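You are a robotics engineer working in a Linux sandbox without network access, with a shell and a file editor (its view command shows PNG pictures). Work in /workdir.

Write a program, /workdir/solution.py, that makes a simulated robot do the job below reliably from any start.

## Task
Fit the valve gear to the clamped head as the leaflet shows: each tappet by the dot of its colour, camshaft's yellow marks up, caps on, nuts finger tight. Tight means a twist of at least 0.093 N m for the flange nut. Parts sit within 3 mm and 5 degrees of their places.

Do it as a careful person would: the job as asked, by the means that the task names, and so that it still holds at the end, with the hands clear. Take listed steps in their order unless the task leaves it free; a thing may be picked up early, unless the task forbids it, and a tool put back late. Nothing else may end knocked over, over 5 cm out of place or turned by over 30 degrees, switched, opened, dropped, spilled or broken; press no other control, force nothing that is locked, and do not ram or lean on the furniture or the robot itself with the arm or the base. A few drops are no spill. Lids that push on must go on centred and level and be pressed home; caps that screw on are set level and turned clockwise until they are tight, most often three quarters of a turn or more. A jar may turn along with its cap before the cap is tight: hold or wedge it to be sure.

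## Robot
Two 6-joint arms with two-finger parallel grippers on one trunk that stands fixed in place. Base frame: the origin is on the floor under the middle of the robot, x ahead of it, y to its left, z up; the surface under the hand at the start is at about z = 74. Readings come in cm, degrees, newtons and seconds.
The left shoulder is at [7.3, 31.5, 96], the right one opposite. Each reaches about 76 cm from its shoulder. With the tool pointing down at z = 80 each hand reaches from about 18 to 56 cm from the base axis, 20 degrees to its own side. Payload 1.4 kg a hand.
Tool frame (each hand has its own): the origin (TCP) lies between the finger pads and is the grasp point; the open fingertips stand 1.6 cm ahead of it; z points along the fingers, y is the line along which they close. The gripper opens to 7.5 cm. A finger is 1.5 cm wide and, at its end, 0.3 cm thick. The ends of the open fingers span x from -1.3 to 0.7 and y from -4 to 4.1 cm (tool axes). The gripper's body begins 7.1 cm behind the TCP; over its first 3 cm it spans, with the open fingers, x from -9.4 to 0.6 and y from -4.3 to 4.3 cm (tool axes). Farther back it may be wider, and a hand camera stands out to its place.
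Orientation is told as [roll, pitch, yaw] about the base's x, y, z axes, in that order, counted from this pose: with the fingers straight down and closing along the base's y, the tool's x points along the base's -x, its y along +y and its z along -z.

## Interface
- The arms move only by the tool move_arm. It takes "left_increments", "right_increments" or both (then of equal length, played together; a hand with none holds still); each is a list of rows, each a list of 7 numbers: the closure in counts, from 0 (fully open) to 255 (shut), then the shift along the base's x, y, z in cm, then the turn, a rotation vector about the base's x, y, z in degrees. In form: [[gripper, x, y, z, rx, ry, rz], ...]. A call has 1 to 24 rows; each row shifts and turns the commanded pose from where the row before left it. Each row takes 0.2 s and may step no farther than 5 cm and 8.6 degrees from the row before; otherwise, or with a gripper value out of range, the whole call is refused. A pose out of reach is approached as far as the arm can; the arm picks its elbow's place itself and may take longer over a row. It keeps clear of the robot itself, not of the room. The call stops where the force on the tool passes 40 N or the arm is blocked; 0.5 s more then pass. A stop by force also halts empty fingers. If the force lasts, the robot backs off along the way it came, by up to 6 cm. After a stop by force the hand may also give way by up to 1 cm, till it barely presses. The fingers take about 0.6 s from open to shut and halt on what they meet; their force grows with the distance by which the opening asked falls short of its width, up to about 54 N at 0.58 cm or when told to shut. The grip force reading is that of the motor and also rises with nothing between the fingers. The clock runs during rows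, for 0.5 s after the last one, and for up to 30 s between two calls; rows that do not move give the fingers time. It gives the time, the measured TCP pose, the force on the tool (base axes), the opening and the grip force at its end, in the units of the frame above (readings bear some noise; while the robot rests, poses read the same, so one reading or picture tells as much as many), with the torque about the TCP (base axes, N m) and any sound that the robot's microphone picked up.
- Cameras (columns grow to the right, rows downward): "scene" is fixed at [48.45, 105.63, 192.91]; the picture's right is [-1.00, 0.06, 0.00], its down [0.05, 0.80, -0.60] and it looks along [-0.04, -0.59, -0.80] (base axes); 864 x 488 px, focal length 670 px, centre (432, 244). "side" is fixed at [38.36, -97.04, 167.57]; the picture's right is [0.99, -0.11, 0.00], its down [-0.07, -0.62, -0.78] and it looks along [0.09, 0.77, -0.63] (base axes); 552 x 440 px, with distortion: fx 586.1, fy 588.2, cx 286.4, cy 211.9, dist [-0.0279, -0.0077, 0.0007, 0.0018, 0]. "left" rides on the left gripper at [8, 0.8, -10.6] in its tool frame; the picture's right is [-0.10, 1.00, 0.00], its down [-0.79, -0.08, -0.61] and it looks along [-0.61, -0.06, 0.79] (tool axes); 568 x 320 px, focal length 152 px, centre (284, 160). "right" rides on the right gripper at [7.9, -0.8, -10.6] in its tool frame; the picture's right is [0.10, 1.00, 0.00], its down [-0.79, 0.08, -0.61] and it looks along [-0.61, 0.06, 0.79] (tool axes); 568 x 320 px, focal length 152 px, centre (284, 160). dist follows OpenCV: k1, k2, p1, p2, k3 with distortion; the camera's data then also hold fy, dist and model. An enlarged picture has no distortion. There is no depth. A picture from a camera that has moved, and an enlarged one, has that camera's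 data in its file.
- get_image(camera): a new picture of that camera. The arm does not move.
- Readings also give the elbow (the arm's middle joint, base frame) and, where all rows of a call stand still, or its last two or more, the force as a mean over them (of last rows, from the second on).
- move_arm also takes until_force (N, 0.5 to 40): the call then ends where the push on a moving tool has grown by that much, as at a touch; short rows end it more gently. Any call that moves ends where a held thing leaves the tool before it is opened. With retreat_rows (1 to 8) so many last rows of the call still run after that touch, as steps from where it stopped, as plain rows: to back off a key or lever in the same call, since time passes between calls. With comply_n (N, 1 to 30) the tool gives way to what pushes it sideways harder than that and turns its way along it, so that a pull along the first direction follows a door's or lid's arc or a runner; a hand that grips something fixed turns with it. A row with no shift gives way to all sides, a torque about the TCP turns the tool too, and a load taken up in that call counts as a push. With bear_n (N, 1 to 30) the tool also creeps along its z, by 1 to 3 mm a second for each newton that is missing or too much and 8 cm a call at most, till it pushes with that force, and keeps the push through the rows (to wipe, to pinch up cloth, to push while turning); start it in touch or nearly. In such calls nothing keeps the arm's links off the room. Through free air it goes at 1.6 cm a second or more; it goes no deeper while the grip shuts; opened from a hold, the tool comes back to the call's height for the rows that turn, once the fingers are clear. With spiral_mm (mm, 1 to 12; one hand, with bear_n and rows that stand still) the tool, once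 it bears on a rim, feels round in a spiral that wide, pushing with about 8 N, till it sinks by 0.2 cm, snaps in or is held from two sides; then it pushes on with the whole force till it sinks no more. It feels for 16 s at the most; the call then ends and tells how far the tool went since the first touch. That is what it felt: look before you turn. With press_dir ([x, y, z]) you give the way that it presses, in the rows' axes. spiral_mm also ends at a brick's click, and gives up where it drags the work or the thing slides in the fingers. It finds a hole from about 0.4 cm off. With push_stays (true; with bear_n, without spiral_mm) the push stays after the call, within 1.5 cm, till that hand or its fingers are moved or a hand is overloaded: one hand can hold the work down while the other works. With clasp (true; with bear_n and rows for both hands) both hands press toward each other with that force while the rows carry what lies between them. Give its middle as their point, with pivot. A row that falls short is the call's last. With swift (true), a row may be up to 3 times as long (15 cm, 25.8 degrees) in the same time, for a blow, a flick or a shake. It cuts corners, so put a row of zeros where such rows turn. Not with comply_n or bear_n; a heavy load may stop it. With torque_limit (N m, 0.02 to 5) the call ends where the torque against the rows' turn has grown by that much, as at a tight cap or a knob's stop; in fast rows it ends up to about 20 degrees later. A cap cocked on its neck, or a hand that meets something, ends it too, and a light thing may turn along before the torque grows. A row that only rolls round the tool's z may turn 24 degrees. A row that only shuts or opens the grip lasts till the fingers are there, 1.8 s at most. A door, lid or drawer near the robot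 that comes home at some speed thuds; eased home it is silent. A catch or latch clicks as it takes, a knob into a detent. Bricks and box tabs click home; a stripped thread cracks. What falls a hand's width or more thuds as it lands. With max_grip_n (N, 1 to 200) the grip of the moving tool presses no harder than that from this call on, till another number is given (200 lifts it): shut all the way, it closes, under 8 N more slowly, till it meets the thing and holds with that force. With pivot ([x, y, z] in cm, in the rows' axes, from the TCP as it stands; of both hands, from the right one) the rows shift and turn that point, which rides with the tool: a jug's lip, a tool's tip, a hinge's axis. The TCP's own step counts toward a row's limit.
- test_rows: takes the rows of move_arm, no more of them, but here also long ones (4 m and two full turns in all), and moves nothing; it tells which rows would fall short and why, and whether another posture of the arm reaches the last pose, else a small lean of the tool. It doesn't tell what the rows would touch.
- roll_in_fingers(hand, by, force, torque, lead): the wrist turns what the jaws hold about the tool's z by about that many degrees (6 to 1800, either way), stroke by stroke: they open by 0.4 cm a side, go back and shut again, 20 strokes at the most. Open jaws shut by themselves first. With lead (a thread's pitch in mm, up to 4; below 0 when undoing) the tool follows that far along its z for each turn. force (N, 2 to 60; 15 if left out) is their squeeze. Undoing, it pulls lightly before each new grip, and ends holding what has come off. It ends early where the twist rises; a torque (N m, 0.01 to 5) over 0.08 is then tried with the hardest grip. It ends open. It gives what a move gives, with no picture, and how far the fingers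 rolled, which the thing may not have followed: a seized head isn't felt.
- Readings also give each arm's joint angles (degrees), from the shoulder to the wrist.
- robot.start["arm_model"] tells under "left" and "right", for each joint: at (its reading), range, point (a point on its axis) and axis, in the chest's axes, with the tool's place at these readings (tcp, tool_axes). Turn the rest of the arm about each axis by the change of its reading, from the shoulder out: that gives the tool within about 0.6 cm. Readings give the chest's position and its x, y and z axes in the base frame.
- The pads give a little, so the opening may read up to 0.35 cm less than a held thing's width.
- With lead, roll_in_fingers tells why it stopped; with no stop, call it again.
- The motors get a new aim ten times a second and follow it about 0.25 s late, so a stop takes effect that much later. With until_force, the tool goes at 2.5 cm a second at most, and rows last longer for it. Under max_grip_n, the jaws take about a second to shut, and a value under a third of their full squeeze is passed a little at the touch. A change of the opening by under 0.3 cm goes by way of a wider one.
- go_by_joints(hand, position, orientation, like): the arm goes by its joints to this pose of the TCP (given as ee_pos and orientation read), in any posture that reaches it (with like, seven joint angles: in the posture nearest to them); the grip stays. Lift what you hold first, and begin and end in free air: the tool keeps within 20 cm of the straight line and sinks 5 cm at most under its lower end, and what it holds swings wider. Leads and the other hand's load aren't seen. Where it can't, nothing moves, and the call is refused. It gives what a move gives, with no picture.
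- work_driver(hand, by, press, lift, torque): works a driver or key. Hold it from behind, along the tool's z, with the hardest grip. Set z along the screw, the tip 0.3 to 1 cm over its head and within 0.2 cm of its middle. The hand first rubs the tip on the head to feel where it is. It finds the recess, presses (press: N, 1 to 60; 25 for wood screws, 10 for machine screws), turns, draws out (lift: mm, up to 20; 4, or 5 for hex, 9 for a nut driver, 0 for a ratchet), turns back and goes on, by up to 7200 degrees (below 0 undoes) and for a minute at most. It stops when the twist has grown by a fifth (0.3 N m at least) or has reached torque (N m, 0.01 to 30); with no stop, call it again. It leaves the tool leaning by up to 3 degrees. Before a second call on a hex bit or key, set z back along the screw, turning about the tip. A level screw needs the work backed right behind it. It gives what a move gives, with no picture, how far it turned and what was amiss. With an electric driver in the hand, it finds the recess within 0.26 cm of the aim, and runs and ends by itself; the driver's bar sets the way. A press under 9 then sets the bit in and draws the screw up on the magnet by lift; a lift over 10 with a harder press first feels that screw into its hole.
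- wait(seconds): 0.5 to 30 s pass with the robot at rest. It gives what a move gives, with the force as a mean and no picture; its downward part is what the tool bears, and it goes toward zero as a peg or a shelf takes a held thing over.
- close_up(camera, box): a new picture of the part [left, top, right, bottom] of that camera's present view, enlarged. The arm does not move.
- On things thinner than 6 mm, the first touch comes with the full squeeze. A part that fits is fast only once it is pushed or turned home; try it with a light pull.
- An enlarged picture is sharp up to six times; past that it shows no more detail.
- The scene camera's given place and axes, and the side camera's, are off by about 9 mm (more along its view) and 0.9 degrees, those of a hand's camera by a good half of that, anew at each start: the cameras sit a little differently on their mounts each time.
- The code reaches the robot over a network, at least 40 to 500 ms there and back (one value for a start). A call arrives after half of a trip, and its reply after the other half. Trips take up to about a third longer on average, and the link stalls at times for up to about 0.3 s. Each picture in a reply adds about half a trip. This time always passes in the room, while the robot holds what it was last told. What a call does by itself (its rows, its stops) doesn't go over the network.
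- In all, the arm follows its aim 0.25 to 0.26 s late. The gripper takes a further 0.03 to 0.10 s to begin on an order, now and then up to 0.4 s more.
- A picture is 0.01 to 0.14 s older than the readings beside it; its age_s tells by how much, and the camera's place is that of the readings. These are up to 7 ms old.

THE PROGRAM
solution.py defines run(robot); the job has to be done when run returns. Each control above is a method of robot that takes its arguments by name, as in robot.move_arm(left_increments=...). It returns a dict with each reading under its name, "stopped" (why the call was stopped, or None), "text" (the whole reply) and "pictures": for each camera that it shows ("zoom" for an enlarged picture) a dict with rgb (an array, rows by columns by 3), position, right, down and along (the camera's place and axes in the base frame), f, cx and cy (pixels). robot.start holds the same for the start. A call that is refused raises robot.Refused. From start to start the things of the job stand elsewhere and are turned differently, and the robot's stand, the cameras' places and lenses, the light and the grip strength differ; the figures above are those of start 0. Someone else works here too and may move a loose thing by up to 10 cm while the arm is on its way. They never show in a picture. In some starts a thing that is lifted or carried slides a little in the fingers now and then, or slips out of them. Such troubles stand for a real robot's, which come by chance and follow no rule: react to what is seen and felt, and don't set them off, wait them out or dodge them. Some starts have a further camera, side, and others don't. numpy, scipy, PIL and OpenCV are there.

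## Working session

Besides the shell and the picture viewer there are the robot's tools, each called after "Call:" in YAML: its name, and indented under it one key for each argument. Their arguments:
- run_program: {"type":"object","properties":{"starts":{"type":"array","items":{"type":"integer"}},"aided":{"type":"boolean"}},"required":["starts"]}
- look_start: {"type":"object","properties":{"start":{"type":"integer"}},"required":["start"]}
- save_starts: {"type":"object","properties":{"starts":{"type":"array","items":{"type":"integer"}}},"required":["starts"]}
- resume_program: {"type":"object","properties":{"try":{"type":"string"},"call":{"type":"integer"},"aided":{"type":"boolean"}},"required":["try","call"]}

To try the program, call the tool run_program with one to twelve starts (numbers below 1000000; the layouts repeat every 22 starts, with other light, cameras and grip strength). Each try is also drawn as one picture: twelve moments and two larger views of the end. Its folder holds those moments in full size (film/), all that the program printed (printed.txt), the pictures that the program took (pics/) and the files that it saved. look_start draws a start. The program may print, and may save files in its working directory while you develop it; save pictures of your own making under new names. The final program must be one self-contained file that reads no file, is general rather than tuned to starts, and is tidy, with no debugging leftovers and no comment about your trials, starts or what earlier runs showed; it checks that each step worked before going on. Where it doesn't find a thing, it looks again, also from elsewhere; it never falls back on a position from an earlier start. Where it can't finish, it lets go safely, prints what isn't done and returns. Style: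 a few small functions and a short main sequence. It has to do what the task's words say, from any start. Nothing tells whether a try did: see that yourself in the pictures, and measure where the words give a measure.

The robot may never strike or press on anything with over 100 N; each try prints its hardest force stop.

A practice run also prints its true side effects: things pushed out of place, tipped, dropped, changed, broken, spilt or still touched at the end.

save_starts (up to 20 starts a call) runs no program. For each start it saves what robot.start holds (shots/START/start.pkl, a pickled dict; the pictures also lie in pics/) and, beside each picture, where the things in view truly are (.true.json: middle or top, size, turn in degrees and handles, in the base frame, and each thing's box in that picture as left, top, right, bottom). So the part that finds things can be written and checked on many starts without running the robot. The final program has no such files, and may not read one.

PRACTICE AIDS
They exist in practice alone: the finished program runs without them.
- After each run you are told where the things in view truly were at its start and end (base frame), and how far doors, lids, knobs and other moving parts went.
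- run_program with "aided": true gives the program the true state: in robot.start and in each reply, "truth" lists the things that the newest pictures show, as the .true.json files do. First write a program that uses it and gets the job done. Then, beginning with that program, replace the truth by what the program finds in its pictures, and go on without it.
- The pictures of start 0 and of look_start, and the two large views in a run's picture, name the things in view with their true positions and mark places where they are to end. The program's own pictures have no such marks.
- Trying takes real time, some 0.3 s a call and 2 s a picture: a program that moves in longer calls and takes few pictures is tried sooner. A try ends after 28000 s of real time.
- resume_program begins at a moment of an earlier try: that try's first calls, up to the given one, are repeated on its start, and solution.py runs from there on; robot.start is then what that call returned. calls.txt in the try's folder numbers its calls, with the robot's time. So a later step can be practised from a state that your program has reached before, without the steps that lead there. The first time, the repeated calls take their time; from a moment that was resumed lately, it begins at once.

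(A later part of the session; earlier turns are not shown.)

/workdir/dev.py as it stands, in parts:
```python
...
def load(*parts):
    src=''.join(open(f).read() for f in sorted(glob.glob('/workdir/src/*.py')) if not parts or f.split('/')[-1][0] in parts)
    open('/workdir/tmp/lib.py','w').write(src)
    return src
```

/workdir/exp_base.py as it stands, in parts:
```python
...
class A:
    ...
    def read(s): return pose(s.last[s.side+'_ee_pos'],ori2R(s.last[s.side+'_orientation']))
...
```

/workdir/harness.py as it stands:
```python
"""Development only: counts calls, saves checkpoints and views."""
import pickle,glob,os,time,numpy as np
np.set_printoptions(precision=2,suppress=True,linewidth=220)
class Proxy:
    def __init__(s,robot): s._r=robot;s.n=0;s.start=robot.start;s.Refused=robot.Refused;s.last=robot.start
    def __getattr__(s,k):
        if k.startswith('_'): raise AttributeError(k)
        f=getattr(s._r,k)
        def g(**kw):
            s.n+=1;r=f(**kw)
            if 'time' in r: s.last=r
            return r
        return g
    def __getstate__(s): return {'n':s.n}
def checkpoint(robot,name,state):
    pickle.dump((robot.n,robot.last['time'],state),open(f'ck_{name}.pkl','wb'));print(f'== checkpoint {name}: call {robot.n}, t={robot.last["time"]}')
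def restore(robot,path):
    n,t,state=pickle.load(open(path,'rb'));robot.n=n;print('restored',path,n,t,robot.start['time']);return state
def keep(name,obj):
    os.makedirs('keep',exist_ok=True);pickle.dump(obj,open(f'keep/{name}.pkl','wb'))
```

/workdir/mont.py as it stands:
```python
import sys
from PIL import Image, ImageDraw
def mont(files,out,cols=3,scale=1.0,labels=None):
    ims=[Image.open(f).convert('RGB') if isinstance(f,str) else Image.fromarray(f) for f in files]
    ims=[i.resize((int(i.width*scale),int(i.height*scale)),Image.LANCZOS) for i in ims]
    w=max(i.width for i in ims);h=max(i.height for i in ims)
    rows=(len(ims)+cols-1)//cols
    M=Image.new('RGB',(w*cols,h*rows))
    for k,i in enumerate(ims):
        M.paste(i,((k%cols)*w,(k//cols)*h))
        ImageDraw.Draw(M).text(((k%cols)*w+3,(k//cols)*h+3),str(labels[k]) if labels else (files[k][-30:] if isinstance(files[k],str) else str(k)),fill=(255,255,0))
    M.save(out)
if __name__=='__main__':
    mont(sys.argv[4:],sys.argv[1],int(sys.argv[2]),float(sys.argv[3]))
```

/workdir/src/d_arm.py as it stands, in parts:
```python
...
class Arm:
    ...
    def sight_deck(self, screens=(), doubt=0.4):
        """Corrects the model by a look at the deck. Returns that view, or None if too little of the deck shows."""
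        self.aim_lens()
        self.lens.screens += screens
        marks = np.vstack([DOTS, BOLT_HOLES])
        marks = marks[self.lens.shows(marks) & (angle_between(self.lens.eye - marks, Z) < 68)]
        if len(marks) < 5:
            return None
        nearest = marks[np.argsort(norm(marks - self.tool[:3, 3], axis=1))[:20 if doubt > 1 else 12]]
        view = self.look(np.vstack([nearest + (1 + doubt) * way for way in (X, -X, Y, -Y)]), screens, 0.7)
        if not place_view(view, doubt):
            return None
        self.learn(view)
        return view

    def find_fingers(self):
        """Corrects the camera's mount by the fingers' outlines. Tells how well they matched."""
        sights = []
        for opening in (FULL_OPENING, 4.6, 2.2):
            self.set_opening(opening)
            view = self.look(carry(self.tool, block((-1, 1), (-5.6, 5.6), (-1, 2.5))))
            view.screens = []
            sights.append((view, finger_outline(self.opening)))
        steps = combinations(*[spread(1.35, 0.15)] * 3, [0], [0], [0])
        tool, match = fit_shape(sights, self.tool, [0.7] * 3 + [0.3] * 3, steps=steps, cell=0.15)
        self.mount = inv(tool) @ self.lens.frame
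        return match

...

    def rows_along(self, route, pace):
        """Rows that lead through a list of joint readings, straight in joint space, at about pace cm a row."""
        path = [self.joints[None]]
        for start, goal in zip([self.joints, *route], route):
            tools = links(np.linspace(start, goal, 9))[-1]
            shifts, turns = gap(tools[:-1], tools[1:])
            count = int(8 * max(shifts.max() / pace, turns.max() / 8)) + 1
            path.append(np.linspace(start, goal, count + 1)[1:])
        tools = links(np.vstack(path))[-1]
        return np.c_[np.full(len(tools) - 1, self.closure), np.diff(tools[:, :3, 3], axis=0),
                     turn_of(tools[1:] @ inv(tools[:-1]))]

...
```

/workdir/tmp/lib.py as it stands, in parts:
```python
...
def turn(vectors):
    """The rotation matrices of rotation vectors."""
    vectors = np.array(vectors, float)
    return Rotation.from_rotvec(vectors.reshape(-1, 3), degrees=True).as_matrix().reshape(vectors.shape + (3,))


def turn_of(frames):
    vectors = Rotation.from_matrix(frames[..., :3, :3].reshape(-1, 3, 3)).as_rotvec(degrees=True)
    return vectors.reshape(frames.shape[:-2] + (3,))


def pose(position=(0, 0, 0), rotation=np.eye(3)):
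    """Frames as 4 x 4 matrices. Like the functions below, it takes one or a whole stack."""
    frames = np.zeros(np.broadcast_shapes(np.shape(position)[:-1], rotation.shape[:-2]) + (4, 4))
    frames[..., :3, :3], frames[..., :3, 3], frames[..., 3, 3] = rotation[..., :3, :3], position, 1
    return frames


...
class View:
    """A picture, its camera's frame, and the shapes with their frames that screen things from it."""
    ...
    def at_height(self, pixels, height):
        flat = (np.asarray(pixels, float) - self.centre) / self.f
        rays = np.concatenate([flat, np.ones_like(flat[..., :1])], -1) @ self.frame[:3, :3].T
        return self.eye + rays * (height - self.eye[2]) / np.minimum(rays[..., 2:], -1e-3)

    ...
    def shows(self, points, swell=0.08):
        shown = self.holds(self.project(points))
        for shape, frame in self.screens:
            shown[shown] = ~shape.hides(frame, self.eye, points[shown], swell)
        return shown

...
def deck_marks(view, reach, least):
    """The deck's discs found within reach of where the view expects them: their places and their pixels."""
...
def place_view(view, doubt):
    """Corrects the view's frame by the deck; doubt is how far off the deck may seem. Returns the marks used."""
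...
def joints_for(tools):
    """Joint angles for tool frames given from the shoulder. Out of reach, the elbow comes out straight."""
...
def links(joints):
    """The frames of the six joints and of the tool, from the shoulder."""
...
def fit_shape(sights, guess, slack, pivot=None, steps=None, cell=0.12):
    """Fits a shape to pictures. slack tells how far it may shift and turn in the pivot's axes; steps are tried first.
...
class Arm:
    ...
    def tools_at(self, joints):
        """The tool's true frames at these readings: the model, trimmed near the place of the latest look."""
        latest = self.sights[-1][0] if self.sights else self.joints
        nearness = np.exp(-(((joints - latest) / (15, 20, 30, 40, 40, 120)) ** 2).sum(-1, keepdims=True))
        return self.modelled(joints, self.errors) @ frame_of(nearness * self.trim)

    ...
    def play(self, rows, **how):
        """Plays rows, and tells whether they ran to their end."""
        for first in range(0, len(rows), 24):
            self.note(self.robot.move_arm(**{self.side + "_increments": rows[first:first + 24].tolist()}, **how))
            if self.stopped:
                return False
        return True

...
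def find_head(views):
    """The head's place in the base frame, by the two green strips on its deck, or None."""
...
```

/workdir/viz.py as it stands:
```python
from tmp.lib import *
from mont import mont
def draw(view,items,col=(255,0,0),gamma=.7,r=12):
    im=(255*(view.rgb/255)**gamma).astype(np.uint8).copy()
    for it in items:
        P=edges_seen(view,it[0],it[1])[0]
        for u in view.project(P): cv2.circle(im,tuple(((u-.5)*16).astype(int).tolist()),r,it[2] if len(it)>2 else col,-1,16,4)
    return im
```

Call:
run_program:
  starts: [1]

```text
start 1: the program crashed; ended at 115 s after 99 calls; force stops 0; side effects: cam tappet3 is still touched; picture: runs/012_start1/film.png
truly, at the start (base frame, cm): camshaft middle [26.5, -0.7, 77.9], turned -90.0 degrees; silver tappet middle [27.0, 26.5, 75.3], turned -16.0 degrees; black tappet middle [37.2, 45.1, 75.3], turned 73.0 degrees; black tappet middle [45.6, 25.0, 75.3], turned -95.0 degrees; silver tappet middle [32.0, 34.4, 75.3], turned -74.0 degrees; silver tappet middle [47.6, 36.1, 75.3], turned -65.0 degrees; black tappet middle [37.8, 29.8, 75.3], turned -94.0 degrees; black tappet middle [55.8, 30.7, 75.3], turned 73.0 degrees; silver tappet middle [56.8, 20.6, 75.3], turned -159.0 degrees; camshaft cap middle [45.2, -36.0, 75.0], turned -16.0 degrees; camshaft cap middle [61.0, -29.6, 75.0], turned -145.0 degrees; camshaft cap middle [51.4, -44.5, 75.0], turned 6.0 degrees; flange nut middle [25.3, -27.6, 74.7], turned 5.0 degrees; flange nut middle [37.5, -31.3, 74.7], turned 115.0 degrees; flange nut middle [29.0, -33.1, 74.7], turned 139.0 degrees; flange nut middle [37.6, -38.5, 74.7], turned -179.0 degrees
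truly, at the end (base frame, cm): camshaft middle [26.5, -0.7, 77.9], turned -90.0 degrees; silver tappet middle [27.0, 26.5, 75.3], turned -16.0 degrees; black tappet middle [42.9, -13.0, 83.3], turned 68.0 degrees; black tappet middle [45.3, 25.0, 78.1], turned -95.0 degrees; silver tappet middle [32.0, 34.4, 75.3], turned -74.0 degrees; silver tappet middle [47.6, 36.1, 75.3], turned -65.0 degrees; black tappet middle [37.8, 29.8, 75.3], turned -94.0 degrees; black tappet middle [55.8, 30.7, 75.3], turned 73.0 degrees; silver tappet middle [56.8, 20.6, 75.3], turned -159.0 degrees; camshaft cap middle [45.2, -36.0, 75.0], turned -16.0 degrees; camshaft cap middle [61.0, -29.6, 75.0], turned -145.0 degrees; camshaft cap middle [51.4, -44.5, 75.0], turned 6.0 degrees; flange nut middle [25.3, -27.6, 74.7], turned 5.0 degrees; flange nut middle [37.5, -31.3, 74.7], turned 115.0 degrees; flange nut middle [29.0, -33.1, 74.7], turned 139.0 degrees; flange nut middle [37.6, -38.5, 74.7], turned -179.0 degrees
.  0.  0. -0.  0. -0.]
right False [-0.  0.  0.  0. -0.  0.]
right False [-0. -0.  0. -0. -0. -0.]
leaflet [23.34 13.58  0.    0.   -0.    0.16] 0.54615917439133
== checkpoint setup: call 34, t=47.7
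 plan black tappet 2.0338094661558968 left 247.5 315.0 9
  route [0, 1, 0] 0.1
  deck False [-0. -0.  0. -0.  0. -0.]
  measure black tappet [-0.95 -0.46 -0.11  0.   -0.    0.  ] 0.42
  measure black tappet [ 0.13  0.   -0.02  0.    0.   -0.  ] 0.41
  at grasp [-0.14  0.14  0.03  0.17 -0.    0.36]
  closed 2.97 [-0.3  0.   0.2] [-0.11  0.12  0.06  0.17 -0.    0.36]
  in hand [-0.11  0.03  0.06  0.41  0.58 -0.07] 0.43 open 2.97
  in hand [-0.09  0.01 -0.01  1.63 -2.91 -0.72] 0.66 open 2.97
  route [2, 1, 7] 0.35
  deck False [ 0. -0.  0.  0.  0.  0.]
  in hand [-0.02 -0.01  0.04  0.59  0.06 -0.28] 0.62 open 2.97
  settled 5 [  0.07 -11.73   8.38   0.26  -0.19]
  deck False [ 0.  0.  0. -0. -0. -0.]
  settled 5 [  0.12 -11.77   8.39   0.03  -0.13]
  down -0.1 [ -0.1  -11.91   7.98   0.03  -0.13] [-5.2  7.1 -1.7] stopped in row 2 (left hand): the force on the tool changed by as much as was asked; the commanded pose now lies on the row's line, as far along as the tool got
  down -0.5 [ -0.04 -12.14   7.99  -0.28  -0.18] [-5.7  8.7 -1.7] None
  down -1.1 [  0.37 -12.22   7.91  -1.59  -0.11] [ 5.3 -7.1  3.3] None
  in hand [ 0.06  0.01  0.12 -0.54  5.08  0.27] 0.7 open 2.97
  seated [  0.   -11.9    5.87   0.11  -0.07   0.  ] 0.5138253281036084
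 plan black tappet 1.5416063933444728 left 187.5 67.5 4
  route [2, 1, 7] 0.37
  deck False [ 0.  0.  0. -0.  0.  0.]
  measure black tappet [0. 0. 0. 0. 0. 0.] 0.0
  measure black tappet [0. 0. 0. 0. 0. 0.] 0.0
  at grasp [ 0.03 -0.13 -0.13  0.4   0.1  -0.  ]
  closed 2.97 [ 0.1  0.2 -0.6] [ 0.03 -0.13 -0.15  0.3   0.3  -0.1 ]
  in hand [ 0. -0.  0.  0.  0.  0.] 0.0 open 2.97
  in hand [-0.02  0.   -0.01 -0.   -0.08 -0.  ] 0.01 open 2.97
Traceback (most recent call last):
  File "solution.py", line 18, in run
    w.travel(a,upright(B,held,DECK+1.2),part,held)
    ~~~~~~~~^^^^^^^^^^^^^^^^^^^^^^^^^^^^^^^^^^^^^^
  File "/workdir/exp.py", line 49, in travel
    print('  route',[len(l) for l in legs],round(time.process_time()-t,2))
                                     ^^^^
TypeError: 'NoneType' object is not iterable
```

```bash
cd /workdir && head -16 runs/012_start1/printed.txt; python3 -c "
from mont import mont
import glob
f=sorted(glob.glob('runs/012_start1/pics/*zoom.png'))
mont(f[:15],'tmp/m1.png',3,1.0)
"
```

```text
head [43.    0.44 74.  ]
fingers left 0.7441427187892565
fingers right 0.7560774420963394
left False [-0. -0.  0.  0.  0.  0.]
left False [0. 0. 0. 0. 0. 0.]
left False [-0.  0.  0. -0.  0. -0.]
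left False [ 0.  0. -0.  0. -0.  0.]
left False [ 0.  0.  0. -0. -0.  0.]
right False [-0.  0.  0. -0.  0.  0.]
right False [-0.  0.  0. -0. -0.  0.]
right False [-0.  0.  0. -0.  0. -0.]
right False [-0.  0.  0.  0. -0.  0.]
right False [-0. -0.  0. -0. -0. -0.]
leaflet [23.34 13.58  0.    0.   -0.    0.16] 0.54615917439133
== checkpoint setup: call 34, t=47.7
 plan black tappet 2.0338094661558968 left 247.5 315.0 9
```

View /workdir/tmp/m1.png

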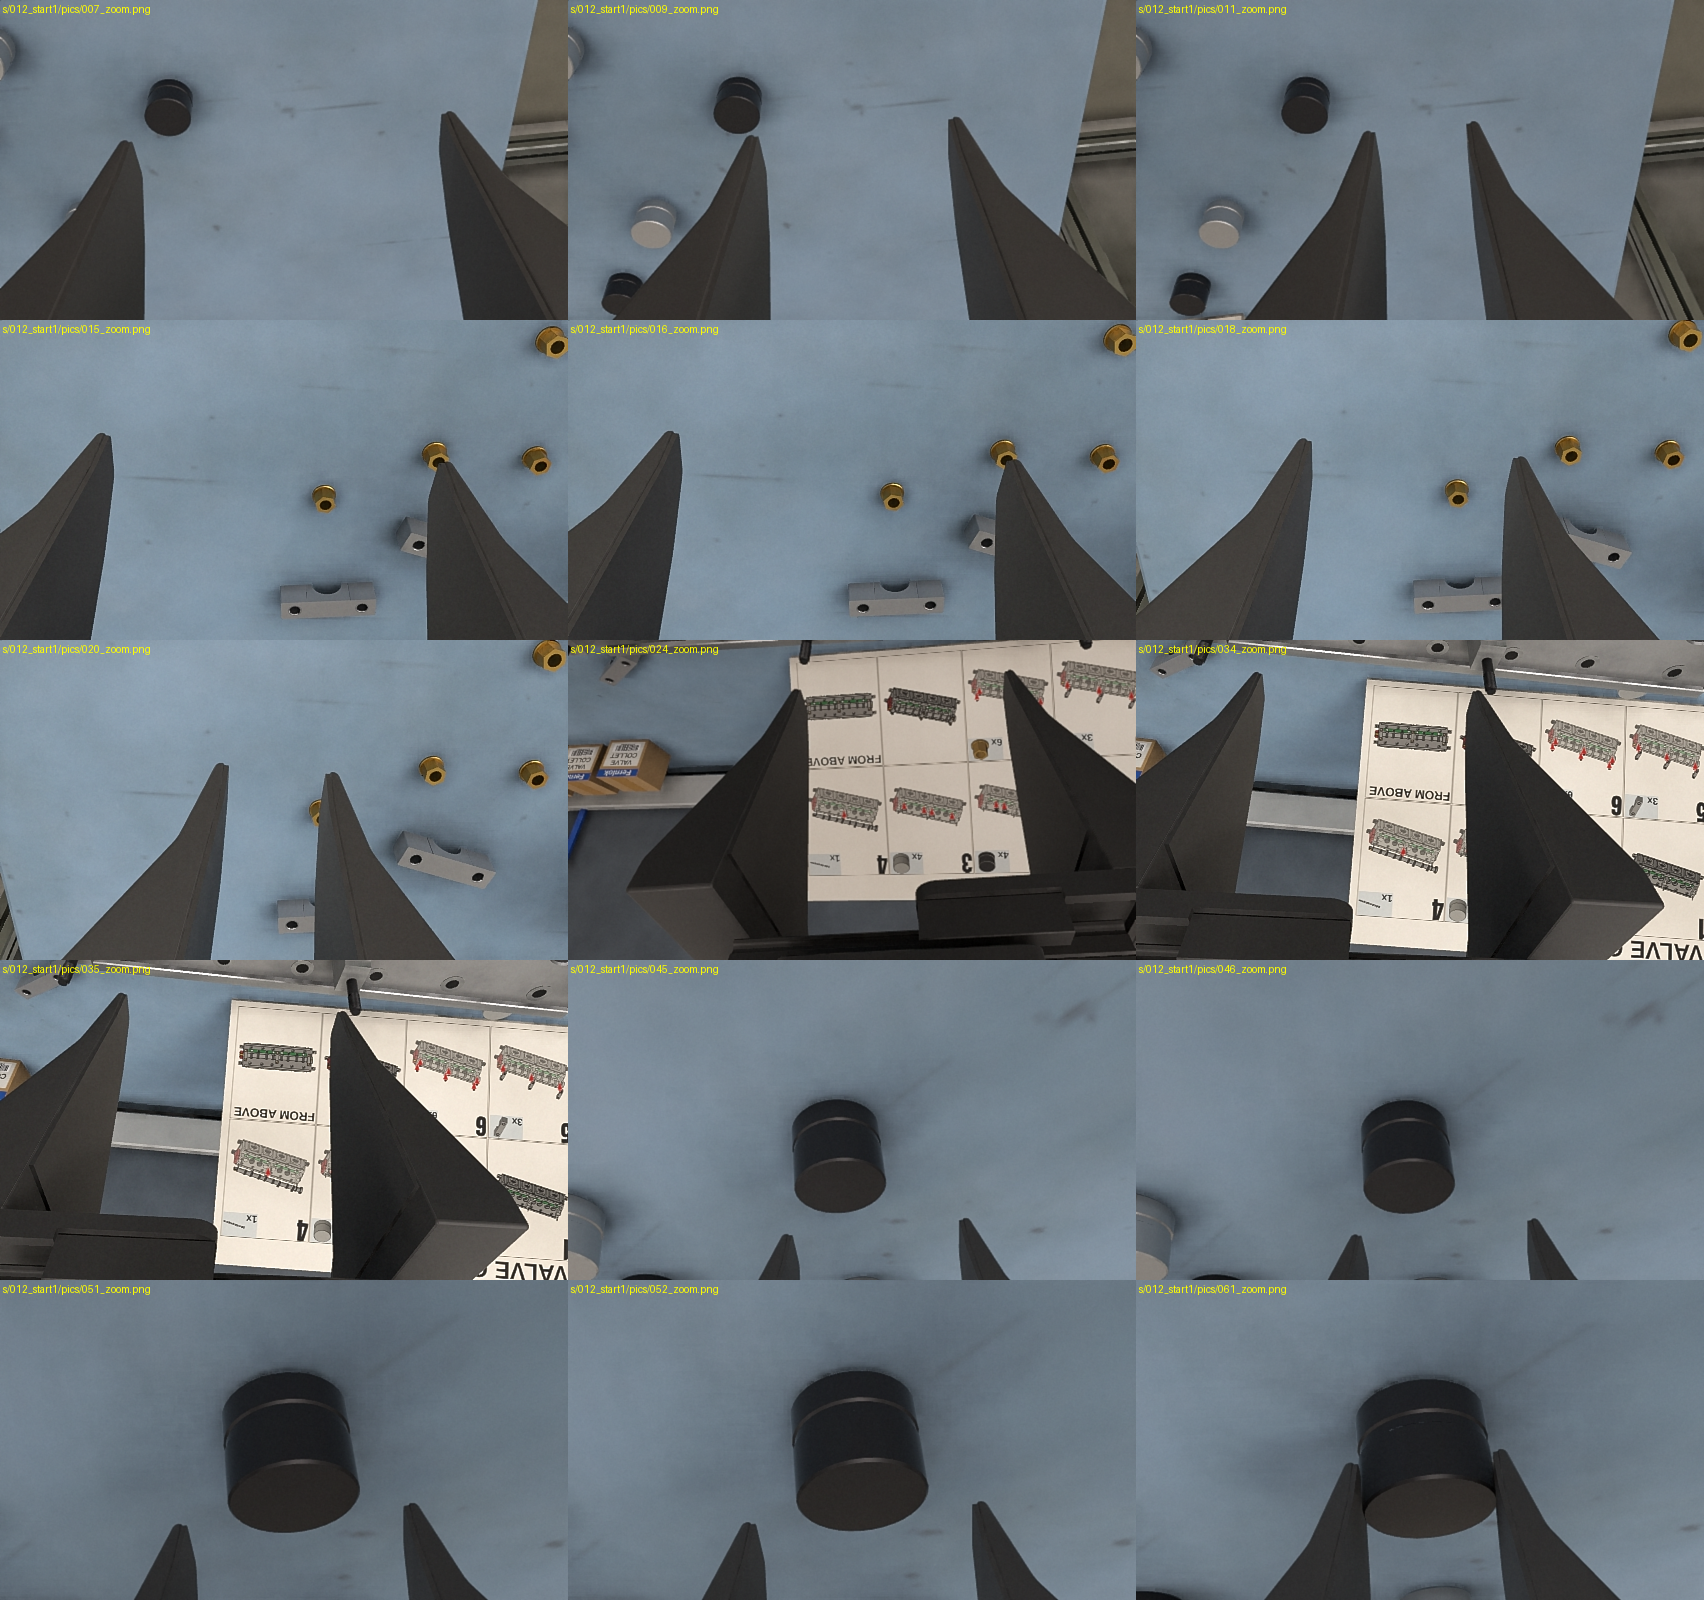

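```bash
cd /workdir && python3 - <<'E'
s=open('src/d_arm.py').read()
s=s.replace("marks[self.lens.shows(marks) &","marks[self.lens.shows(marks + 0.15 * Z) &")
s=s.replace('''            view.screens = []
''','''            view.frame, view.screens = self.mount, []
''').replace('''fit_shape(sights, self.tool, [0.7] * 3 + [0.3] * 3, steps=steps, cell=0.15)
        self.mount = inv(tool) @ self.lens.frame''','''fit_shape(sights, np.eye(4), [0.7] * 3 + [0.3] * 3, steps=steps, cell=0.15)
        self.mount = inv(tool) @ self.mount''')
s=s.replace('''        tools = links(np.vstack(path))[-1]
''','''        tools = links(np.vstack(path + [route[-1]] * rest))[-1]
''').replace("def rows_along(self, route, pace):","def rows_along(self, route, pace, rest=2):")
open('src/d_arm.py','w').write(s)
E
python3 -c "import dev;dev.load()"
```

```text
(no output)
```

Call:
run_program:
  starts: [1]

```text
start 1: the program crashed; ended at 132 s after 103 calls; force stops 0; side effects: cam tappet3 is still touched; picture: runs/013_start1/film.png
truly, at the start (base frame, cm): camshaft middle [26.5, -0.7, 77.9], turned -90.0 degrees; silver tappet middle [27.0, 26.5, 75.3], turned -16.0 degrees; black tappet middle [37.2, 45.1, 75.3], turned 73.0 degrees; black tappet middle [45.6, 25.0, 75.3], turned -95.0 degrees; silver tappet middle [32.0, 34.4, 75.3], turned -74.0 degrees; silver tappet middle [47.6, 36.1, 75.3], turned -65.0 degrees; black tappet middle [37.8, 29.8, 75.3], turned -94.0 degrees; black tappet middle [55.8, 30.7, 75.3], turned 73.0 degrees; silver tappet middle [56.8, 20.6, 75.3], turned -159.0 degrees; camshaft cap middle [45.2, -36.0, 75.0], turned -16.0 degrees; camshaft cap middle [61.0, -29.6, 75.0], turned -145.0 degrees; camshaft cap middle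 [51.4, -44.5, 75.0], turned 6.0 degrees; flange nut middle [25.3, -27.6, 74.7], turned 5.0 degrees; flange nut middle [37.5, -31.3, 74.7], turned 115.0 degrees; flange nut middle [29.0, -33.1, 74.7], turned 139.0 degrees; flange nut middle [37.6, -38.5, 74.7], turned -179.0 degrees
truly, at the end (base frame, cm): camshaft middle [26.5, -0.7, 77.9], turned -90.0 degrees; silver tappet middle [27.0, 26.5, 75.3], turned -16.0 degrees; black tappet middle [43.5, -11.9, 81.7], turned 70.0 degrees; black tappet middle [45.5, 25.0, 78.0], turned -95.0 degrees; silver tappet middle [32.0, 34.4, 75.3], turned -74.0 degrees; silver tappet middle [47.6, 36.1, 75.3], turned -65.0 degrees; black tappet middle [37.8, 29.8, 75.3], turned -94.0 degrees; black tappet middle [55.8, 30.7, 75.3], turned 73.0 degrees; silver tappet middle [56.8, 20.6, 75.3], turned -159.0 degrees; camshaft cap middle [45.2, -36.0, 75.0], turned -16.0 degrees; camshaft cap middle [61.0, -29.6, 75.0], turned -145.0 degrees; camshaft cap middle [51.4, -44.5, 75.0], turned 6.0 degrees; flange nut middle [25.3, -27.6, 74.7], turned 5.0 degrees; flange nut middle [37.5, -31.3, 74.7], turned 115.0 degrees; flange nut middle [29.0, -33.1, 74.7], turned 139.0 degrees; flange nut middle [37.6, -38.5, 74.7], turned -179.0 degrees
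0.36  0.12  1.64  2.21 -0.31]
right True [ 0.    0.04  0.02  0.12 -0.01 -0.04]
right False [ 0.01  0.   -0.    0.06 -0.01  0.08]
right False [-0.    0.03  0.02  0.09 -0.01 -0.01]
right True [-0.04  0.01  0.02  0.2  -0.05  0.05]
leaflet [17.84 12.41  0.    0.   -0.    2.04] 0.8311954683434357
== checkpoint setup: call 46, t=60.0
 plan black tappet 2.263853652580403 left 247.5 315.0 10
  route [0, 1, 0] 0.13
  deck False [ 0.  0.  0.  0.  0. -0.]
  measure black tappet [-0.26 -0.24 -0.05 -0.    0.   -0.  ] 0.83
  measure black tappet [-0.03 -0.03  0.02 -0.    0.   -0.  ] 0.85
  at grasp [-0.04 -0.04 -0.02 -0.16 -0.08 -0.06]
  closed 2.95 [0.7 0.2 1.8] [ 0.06 -0.05  0.11 -0.1  -0.1  -0.32]
  in hand [-0.1  -0.01 -0.14 -0.29 -0.69  0.17] 0.86 open 2.95
  in hand [ 0.02 -0.   -0.04 -0.11  0.04  0.02] 0.88 open 2.95
  route [5, 1, 2] 0.43
  deck False [0.   0.02 0.05 0.1  0.11 0.  ]
  in hand [ 0.01 -0.   -0.01  0.05 -0.03 -0.09] 0.84 open 2.97
  settled 5 [ -0.14 -11.73   8.24   0.41   0.2 ]
  deck False [-0.    0.02  0.04  0.05  0.05  0.02]
  settled 3 [  0.04 -11.89   8.44  -0.07  -0.11]
  down -0.1 [  0.03 -11.94   8.41  -0.18  -0.12] [ 0.3 -0.5 -0.3] None
  down -0.5 [  0.23 -12.21   8.09  -1.13  -0.21] [ 0.5 -1.1  1.1] None
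  down -1.1 [  0.4  -12.23   7.25  -1.03  -0.18] [-0.4  1.5  1.5] None
  in hand [ 0.01  0.   -0.01  0.01  0.03 -0.01] 0.77 open 2.97
  seated [  0.02 -11.89   6.85   0.19   0.85  -0.  ] 0.6236265306793125
 plan black tappet 1.586341630903056 left 187.5 75.0 4
  route [2, 1, 7] 0.6
  deck False [-0. -0.  0. -0. -0. -0.]
  measure black tappet [ 0.1  -0.08  0.01  0.   -0.    0.  ] 0.66
  measure black tappet [0. 0. 0. 0. 0. 0.] 0.0
  at grasp [-0.06  0.06  0.11  0.03 -0.01 -0.01]
  closed 2.98 [0.9 0.2 0.6] [-0.01  0.08  0.11  0.23 -0.11 -0.02]
  in hand [0. 0. 0. 0. 0. 0.] 0.0 open 2.98
  in hand [-0.12  0.   -0.12  0.11 -0.27  0.  ] 0.99 open 2.98
Traceback (most recent call last):
  File "solution.py", line 18, in run
    w.travel(a,upright(B,held,DECK+1.2),part,held)
    ~~~~~~~~^^^^^^^^^^^^^^^^^^^^^^^^^^^^^^^^^^^^^^
  File "/workdir/exp.py", line 49, in travel
    print('  route',[len(l) for l in legs],round(time.process_time()-t,2))
                                     ^^^^
TypeError: 'NoneType' object is not iterable
```

```bash
cd /workdir; cat $(ls -d runs/* | tail -1)/printed.txt | cut -c1-150 | head -60
```

```text
head [43.    0.44 74.  ]
fingers left 0.9645524017306226
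fingers right 0.962851808206148
left True [ 0.68 -0.35 -0.85  2.38 -2.58 -1.27]
left True [ 0.   -0.01 -0.08  0.06 -0.18  0.08]
left False [ 0.01 -0.01  0.02  0.08  0.07  0.01]
left True [-0.    0.02  0.01  0.04  0.   -0.04]
left False [0.01 0.03 0.03 0.05 0.08 0.02]
right True [ 0.53 -0.36  0.12  1.64  2.21 -0.31]
right True [ 0.    0.04  0.02  0.12 -0.01 -0.04]
right False [ 0.01  0.   -0.    0.06 -0.01  0.08]
right False [-0.    0.03  0.02  0.09 -0.01 -0.01]
right True [-0.04  0.01  0.02  0.2  -0.05  0.05]
leaflet [17.84 12.41  0.    0.   -0.    2.04] 0.8311954683434357
== checkpoint setup: call 46, t=60.0
 plan black tappet 2.263853652580403 left 247.5 315.0 10
  route [0, 1, 0] 0.13
  deck False [ 0.  0.  0.  0.  0. -0.]
  measure black tappet [-0.26 -0.24 -0.05 -0.    0.   -0.  ] 0.83
  measure black tappet [-0.03 -0.03  0.02 -0.    0.   -0.  ] 0.85
  at grasp [-0.04 -0.04 -0.02 -0.16 -0.08 -0.06]
  closed 2.95 [0.7 0.2 1.8] [ 0.06 -0.05  0.11 -0.1  -0.1  -0.32]
  in hand [-0.1  -0.01 -0.14 -0.29 -0.69  0.17] 0.86 open 2.95
  in hand [ 0.02 -0.   -0.04 -0.11  0.04  0.02] 0.88 open 2.95
  route [5, 1, 2] 0.43
  deck False [0.   0.02 0.05 0.1  0.11 0.  ]
  in hand [ 0.01 -0.   -0.01  0.05 -0.03 -0.09] 0.84 open 2.97
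  settled 5 [ -0.14 -11.73   8.24   0.41   0.2 ]
  deck False [-0.    0.02  0.04  0.05  0.05  0.02]
  settled 3 [  0.04 -11.89   8.44  -0.07  -0.11]
  down -0.1 [  0.03 -11.94   8.41  -0.18  -0.12] [ 0.3 -0.5 -0.3] None
  down -0.5 [  0.23 -12.21   8.09  -1.13  -0.21] [ 0.5 -1.1  1.1] None
  down -1.1 [  0.4  -12.23   7.25  -1.03  -0.18] [-0.4  1.5  1.5] None
  in hand [ 0.01  0.   -0.01  0.01  0.03 -0.01] 0.77 open 2.97
  seated [  0.02 -11.89   6.85   0.19   0.85  -0.  ] 0.6236265306793125
 plan black tappet 1.586341630903056 left 187.5 75.0 4
  route [2, 1, 7] 0.6
  deck False [-0. -0.  0. -0. -0. -0.]
  measure black tappet [ 0.1  -0.08  0.01  0.   -0.    0.  ] 0.66
  measure black tappet [0. 0. 0. 0. 0. 0.] 0.0
  at grasp [-0.06  0.06  0.11  0.03 -0.01 -0.01]
  closed 2.98 [0.9 0.2 0.6] [-0.01  0.08  0.11  0.23 -0.11 -0.02]
  in hand [0. 0. 0. 0. 0. 0.] 0.0 open 2.98
  in hand [-0.12  0.   -0.12  0.11 -0.27  0.  ] 0.99 open 2.98
Traceback (most recent call last):
  File "solution.py", line 18, in run
    w.travel(a,upright(B,held,DECK+1.2),part,held)
    ~~~~~~~~^^^^^^^^^^^^^^^^^^^^^^^^^^^^^^^^^^^^^^
  File "/workdir/exp.py", line 49, in travel
    print('  route',[len(l) for l in legs],round(time.process_time()-t,2))
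                                     ^^^^
TypeError: 'NoneType' object is not iterable
```

```bash
cd /workdir && python3 -c "
from mont import mont
import glob
f=sorted(glob.glob('runs/013_start1/pics/*zoom.png'))
print([x[-12:-9] for x in f])
mont([f[i] for i in (9,11,15,16,23,24,25,26,27,28,29,30) if i<len(f)],'tmp/m1.png',3,1.0)
"
```

```text
['007', '009', '011', '015', '016', '018', '019', '021', '025', '026', '029', '031', '034', '036', '040', '041', '044', '045', '047', '050', '052', '053', '058', '059', '062', '066', '069', '073', '074', '075', '082', '091', '092', '096', '097', '102', '109', '118', '119', '122', '123']
```

View /workdir/tmp/m1.png

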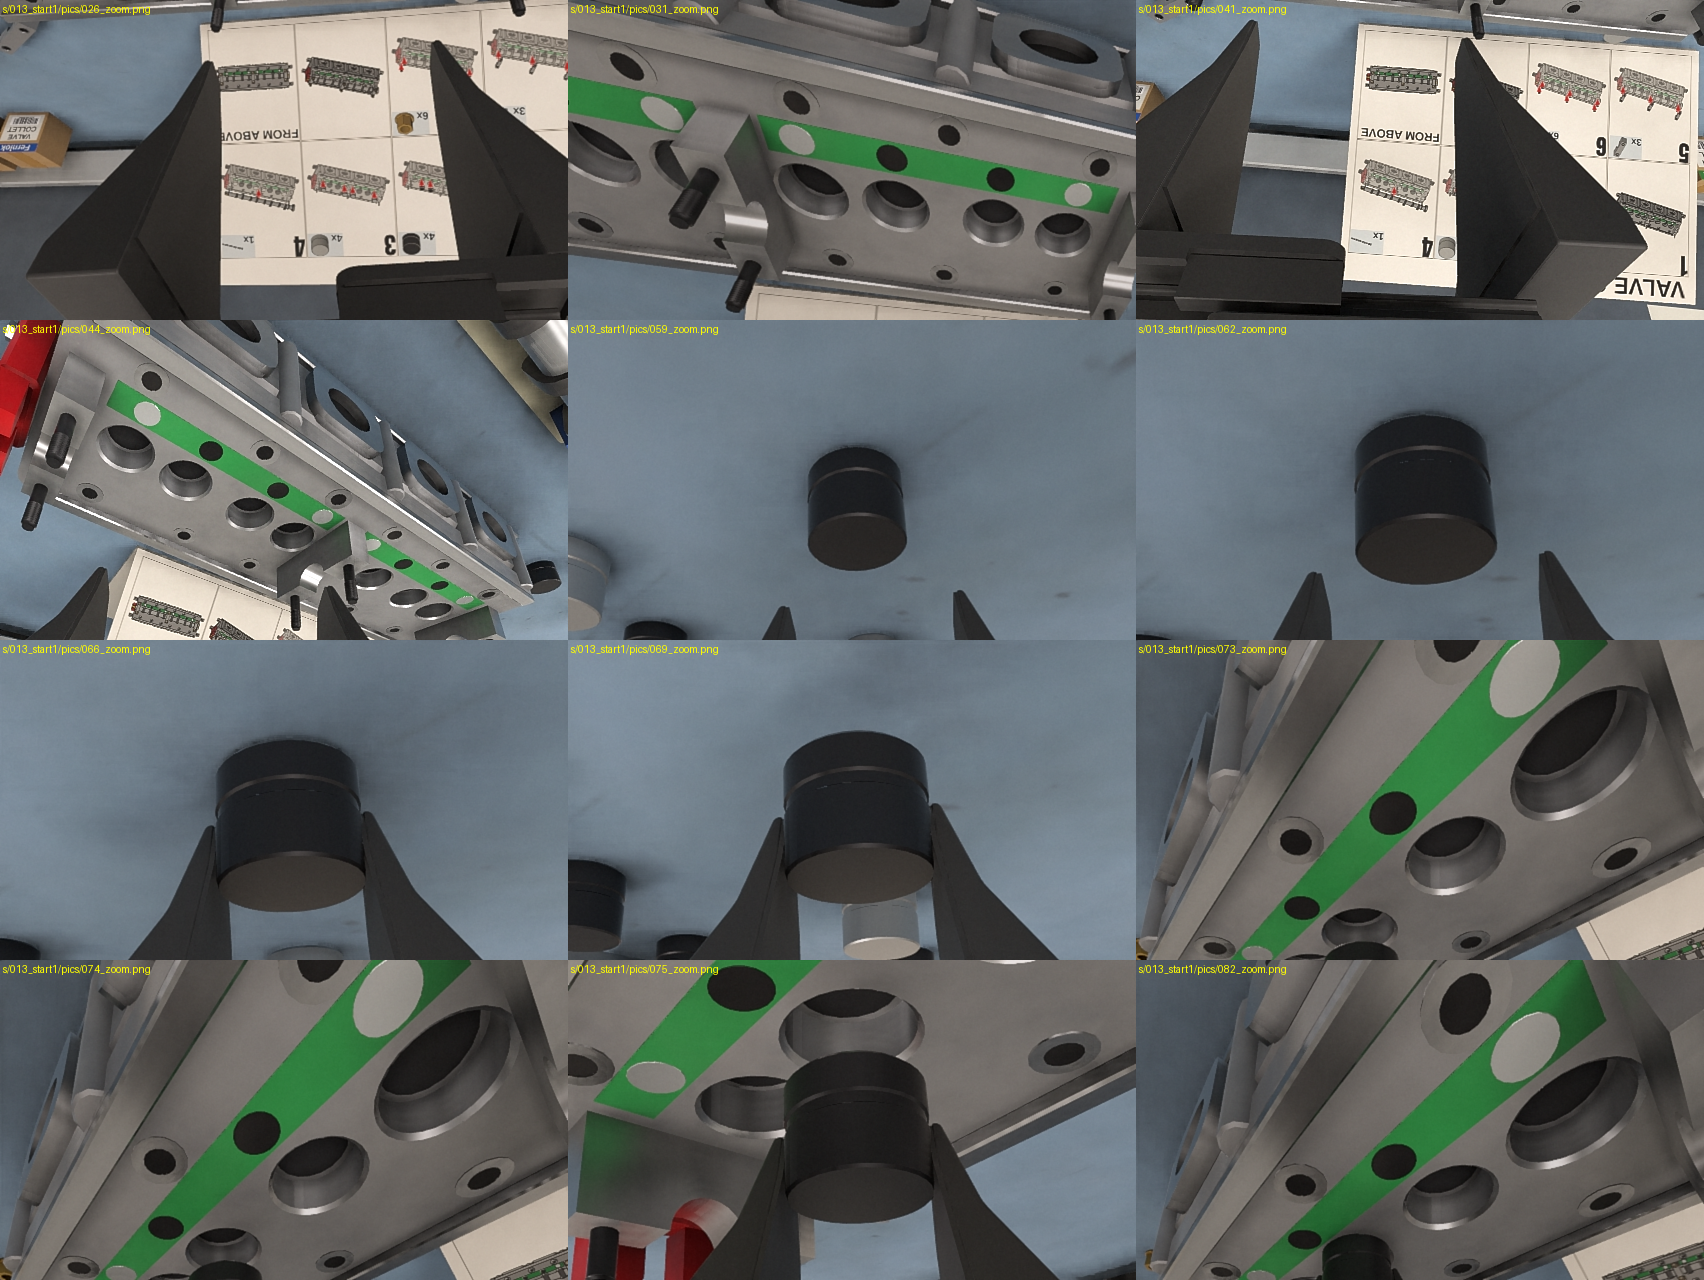

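```bash
cd /workdir && cat > t5.py <<'E'
from viz import *
import json,pickle,exp
from PIL import Image
np.set_printoptions(precision=2,suppress=True,linewidth=200)
def load(p):
    d=json.load(open(p+'.json'));d['rgb']=np.array(Image.open(p+'.png').convert('RGB'));return View(d)
n,t,w=pickle.load(open('runs/013_start1/ck_setup.pkl','rb'))
a=w.arms['left']
for k in ('031','074'):
    v=load(f'runs/013_start1/pics/{k}_zoom');q=joints_for(pose(-SHOULDERS['left'])@v.frame@inv(a.told_mount));v.frame=a.tools_at(q)@a.mount
    for r,l in((.6,.7),(.3,.8),(.2,.8)):
        P,U=deck_marks(v,r,l);print(r,len(P),(v.at_height(U,DECK)-P)[:,:2].T)
    print(place_view(v,.6))
E
python3 t5.py
cat > solution.py <<'E'
import sys; sys.path.insert(0,'/workdir')
from exp import *
def run(robot):
    robot=Proxy(robot);H=find_head([View(p) for p in robot.start['pictures'].values()]);L=[]
    rng=np.random.default_rng(0)
    for side,sg in(('left',1),('right',-1)):
        a=Arm(robot,side,H);cmd=links(a.joints)[-1]
        def go(qs,tag,rest=0):
            nonlocal cmd
            T=np.array([cmd]+[links(q)[-1] for q in qs]+[links(qs[-1])[-1]]*rest);cmd=T[-1]
            a.play(np.c_[np.zeros(len(T)-1),np.diff(T[:,:3,3],axis=0),turn_of(T[1:]@inv(T[:-1]))])
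            L.append((side,tag,robot.last['time'],qs[-1],a.joints,a.force,np.array(robot.last[side+'_wrist_torque']),a.stopped))
        q=joints_for(cmd);q1=joints_for(pose(Z*(8-cmd[2,3]))@cmd);go(np.linspace(q,q1,8)[1:],'up')
        for P,th in(([30,sg*5,5],0),([46,-sg*20,-1],30))[sg<0:][:1]:
            q=q1;q1=joints_for(pose(P,turn(-Y*th))@DOWN);go(np.linspace(q,q1,20)[1:],'far')
            for i in range(3): go([q1],'rest')
            q=q1
            for s,n in((1,1),(-.1,10),(.1,10),(-1,1),(0,2),(1,1),(0,2),(-.4,3),(.4,3),(-2,1),(2,1)):
                for i in range(n): q=q+s;go([q],f'step{s}')
            q1=q
    keep('L',L)
E
```

```text
0.6 13 [[-0.1  -0.1  -0.1  -0.09 -0.14 -0.13 -0.13 -0.13 -0.11 -0.11 -0.11 -0.1  -0.1 ]
 [-0.04 -0.03 -0.02 -0.03 -0.04 -0.04 -0.05 -0.06 -0.05 -0.03 -0.03 -0.04 -0.04]]
0.3 12 [[-0.1  -0.1  -0.1  -0.09 -0.14 -0.13 -0.13 -0.13 -0.11 -0.12 -0.11 -0.11]
 [-0.04 -0.04 -0.03 -0.04 -0.04 -0.04 -0.05 -0.06 -0.03 -0.03 -0.04 -0.04]]
0.2 12 [[-0.1  -0.1  -0.1  -0.09 -0.14 -0.13 -0.13 -0.13 -0.11 -0.12 -0.11 -0.11]
 [-0.04 -0.04 -0.03 -0.04 -0.04 -0.04 -0.05 -0.06 -0.03 -0.03 -0.04 -0.04]]
None
0.6 6 [[ 0.51  0.48  0.52  0.51  0.5   0.5 ]
 [-0.42 -0.23 -0.37 -0.3  -0.18 -0.08]]
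0.3 0 []
0.2 0 []
None
```

Call:
run_program:
  starts: [1,24]

```text
start 1: the program ran to its end; ended at 85 s after 80 calls; force stops 0; side effects: none; picture: runs/014_start1/film.png
truly, at the start (base frame, cm): camshaft middle [26.5, -0.7, 77.9], turned -90.0 degrees; silver tappet middle [27.0, 26.5, 75.3], turned -16.0 degrees; black tappet middle [37.2, 45.1, 75.3], turned 73.0 degrees; black tappet middle [45.6, 25.0, 75.3], turned -95.0 degrees; silver tappet middle [32.0, 34.4, 75.3], turned -74.0 degrees; silver tappet middle [47.6, 36.1, 75.3], turned -65.0 degrees; black tappet middle [37.8, 29.8, 75.3], turned -94.0 degrees; black tappet middle [55.8, 30.7, 75.3], turned 73.0 degrees; silver tappet middle [56.8, 20.6, 75.3], turned -159.0 degrees; camshaft cap middle [45.2, -36.0, 75.0], turned -16.0 degrees; camshaft cap middle [61.0, -29.6, 75.0], turned -145.0 degrees; camshaft cap middle [51.4, -44.5, 75.0], turned 6.0 degrees; flange nut middle [25.3, -27.6, 74.7], turned 5.0 degrees; flange nut middle [37.5, -31.3, 74.7], turned 115.0 degrees; flange nut middle [29.0, -33.1, 74.7], turned 139.0 degrees; flange nut middle [37.6, -38.5, 74.7], turned -179.0 degrees
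truly, at the end (base frame, cm): camshaft middle [26.5, -0.7, 77.9], turned -90.0 degrees; silver tappet middle [27.0, 26.5, 75.3], turned -16.0 degrees; black tappet middle [37.2, 45.1, 75.3], turned 73.0 degrees; black tappet middle [45.6, 25.0, 75.3], turned -95.0 degrees; silver tappet middle [32.0, 34.4, 75.3], turned -74.0 degrees; silver tappet middle [47.6, 36.1, 75.3], turned -65.0 degrees; black tappet middle [37.8, 29.8, 75.3], turned -94.0 degrees; black tappet middle [55.8, 30.7, 75.3], turned 73.0 degrees; silver tappet middle [56.8, 20.6, 75.3], turned -159.0 degrees; camshaft cap middle [45.2, -36.0, 75.0], turned -16.0 degrees; camshaft cap middle [61.0, -29.6, 75.0], turned -145.0 degrees; camshaft cap middle [51.4, -44.5, 75.0], turned 6.0 degrees; flange nut middle [25.3, -27.6, 74.7], turned 5.0 degrees; flange nut middle [37.5, -31.3, 74.7], turned 115.0 degrees; flange nut middle [29.0, -33.1, 74.7], turned 139.0 degrees; flange nut middle [37.6, -38.5, 74.7], turned -179.0 degrees

start 24: the program ran to its end; ended at 77 s after 80 calls; force stops 0; side effects: none; picture: runs/014_start24/film.png
truly, at the start (base frame, cm): camshaft middle [21.5, -0.7, 77.9], turned -90.0 degrees; silver tappet middle [29.7, 25.0, 75.3], turned -82.0 degrees; black tappet middle [19.3, 32.4, 75.3], turned -162.0 degrees; black tappet middle [40.4, 24.4, 75.3], turned -138.0 degrees; silver tappet middle [28.1, 33.7, 75.3], turned -81.0 degrees; silver tappet middle [43.0, 36.6, 75.3], turned -154.0 degrees; black tappet middle [23.9, 25.6, 75.3], turned 142.0 degrees; black tappet middle [44.2, 43.7, 75.3], turned 27.0 degrees; silver tappet middle [49.1, 24.8, 75.3], turned 94.0 degrees; camshaft cap middle [50.1, -25.0, 75.0], turned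 -127.0 degrees; camshaft cap middle [53.6, -38.2, 75.0], turned -107.0 degrees; camshaft cap middle [51.5, -50.8, 75.0], turned -2.0 degrees; flange nut middle [27.0, -27.3, 74.7], turned 50.0 degrees; flange nut middle [35.6, -27.4, 74.7], turned 30.0 degrees; flange nut middle [18.9, -33.6, 74.7], turned 18.0 degrees; flange nut middle [43.4, -37.5, 74.7], turned 89.0 degrees
truly, at the end (base frame, cm): camshaft middle [21.5, -0.7, 77.9], turned -90.0 degrees; silver tappet middle [29.7, 25.0, 75.3], turned -82.0 degrees; black tappet middle [19.3, 32.4, 75.3], turned -162.0 degrees; black tappet middle [40.4, 24.4, 75.3], turned -138.0 degrees; silver tappet middle [28.1, 33.7, 75.3], turned -81.0 degrees; silver tappet middle [43.0, 36.6, 75.3], turned -154.0 degrees; black tappet middle [23.9, 25.6, 75.3], turned 142.0 degrees; black tappet middle [44.2, 43.7, 75.3], turned 27.0 degrees; silver tappet middle [49.1, 24.8, 75.3], turned 94.0 degrees; camshaft cap middle [50.1, -25.0, 75.0], turned -127.0 degrees; camshaft cap middle [53.6, -38.2, 75.0], turned -107.0 degrees; camshaft cap middle [51.5, -50.8, 75.0], turned -2.0 degrees; flange nut middle [27.0, -27.3, 74.7], turned 50.0 degrees; flange nut middle [35.6, -27.4, 74.7], turned 30.0 degrees; flange nut middle [18.9, -33.6, 74.7], turned 18.0 degrees; flange nut middle [43.4, -37.5, 74.7], turned 89.0 degrees
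```

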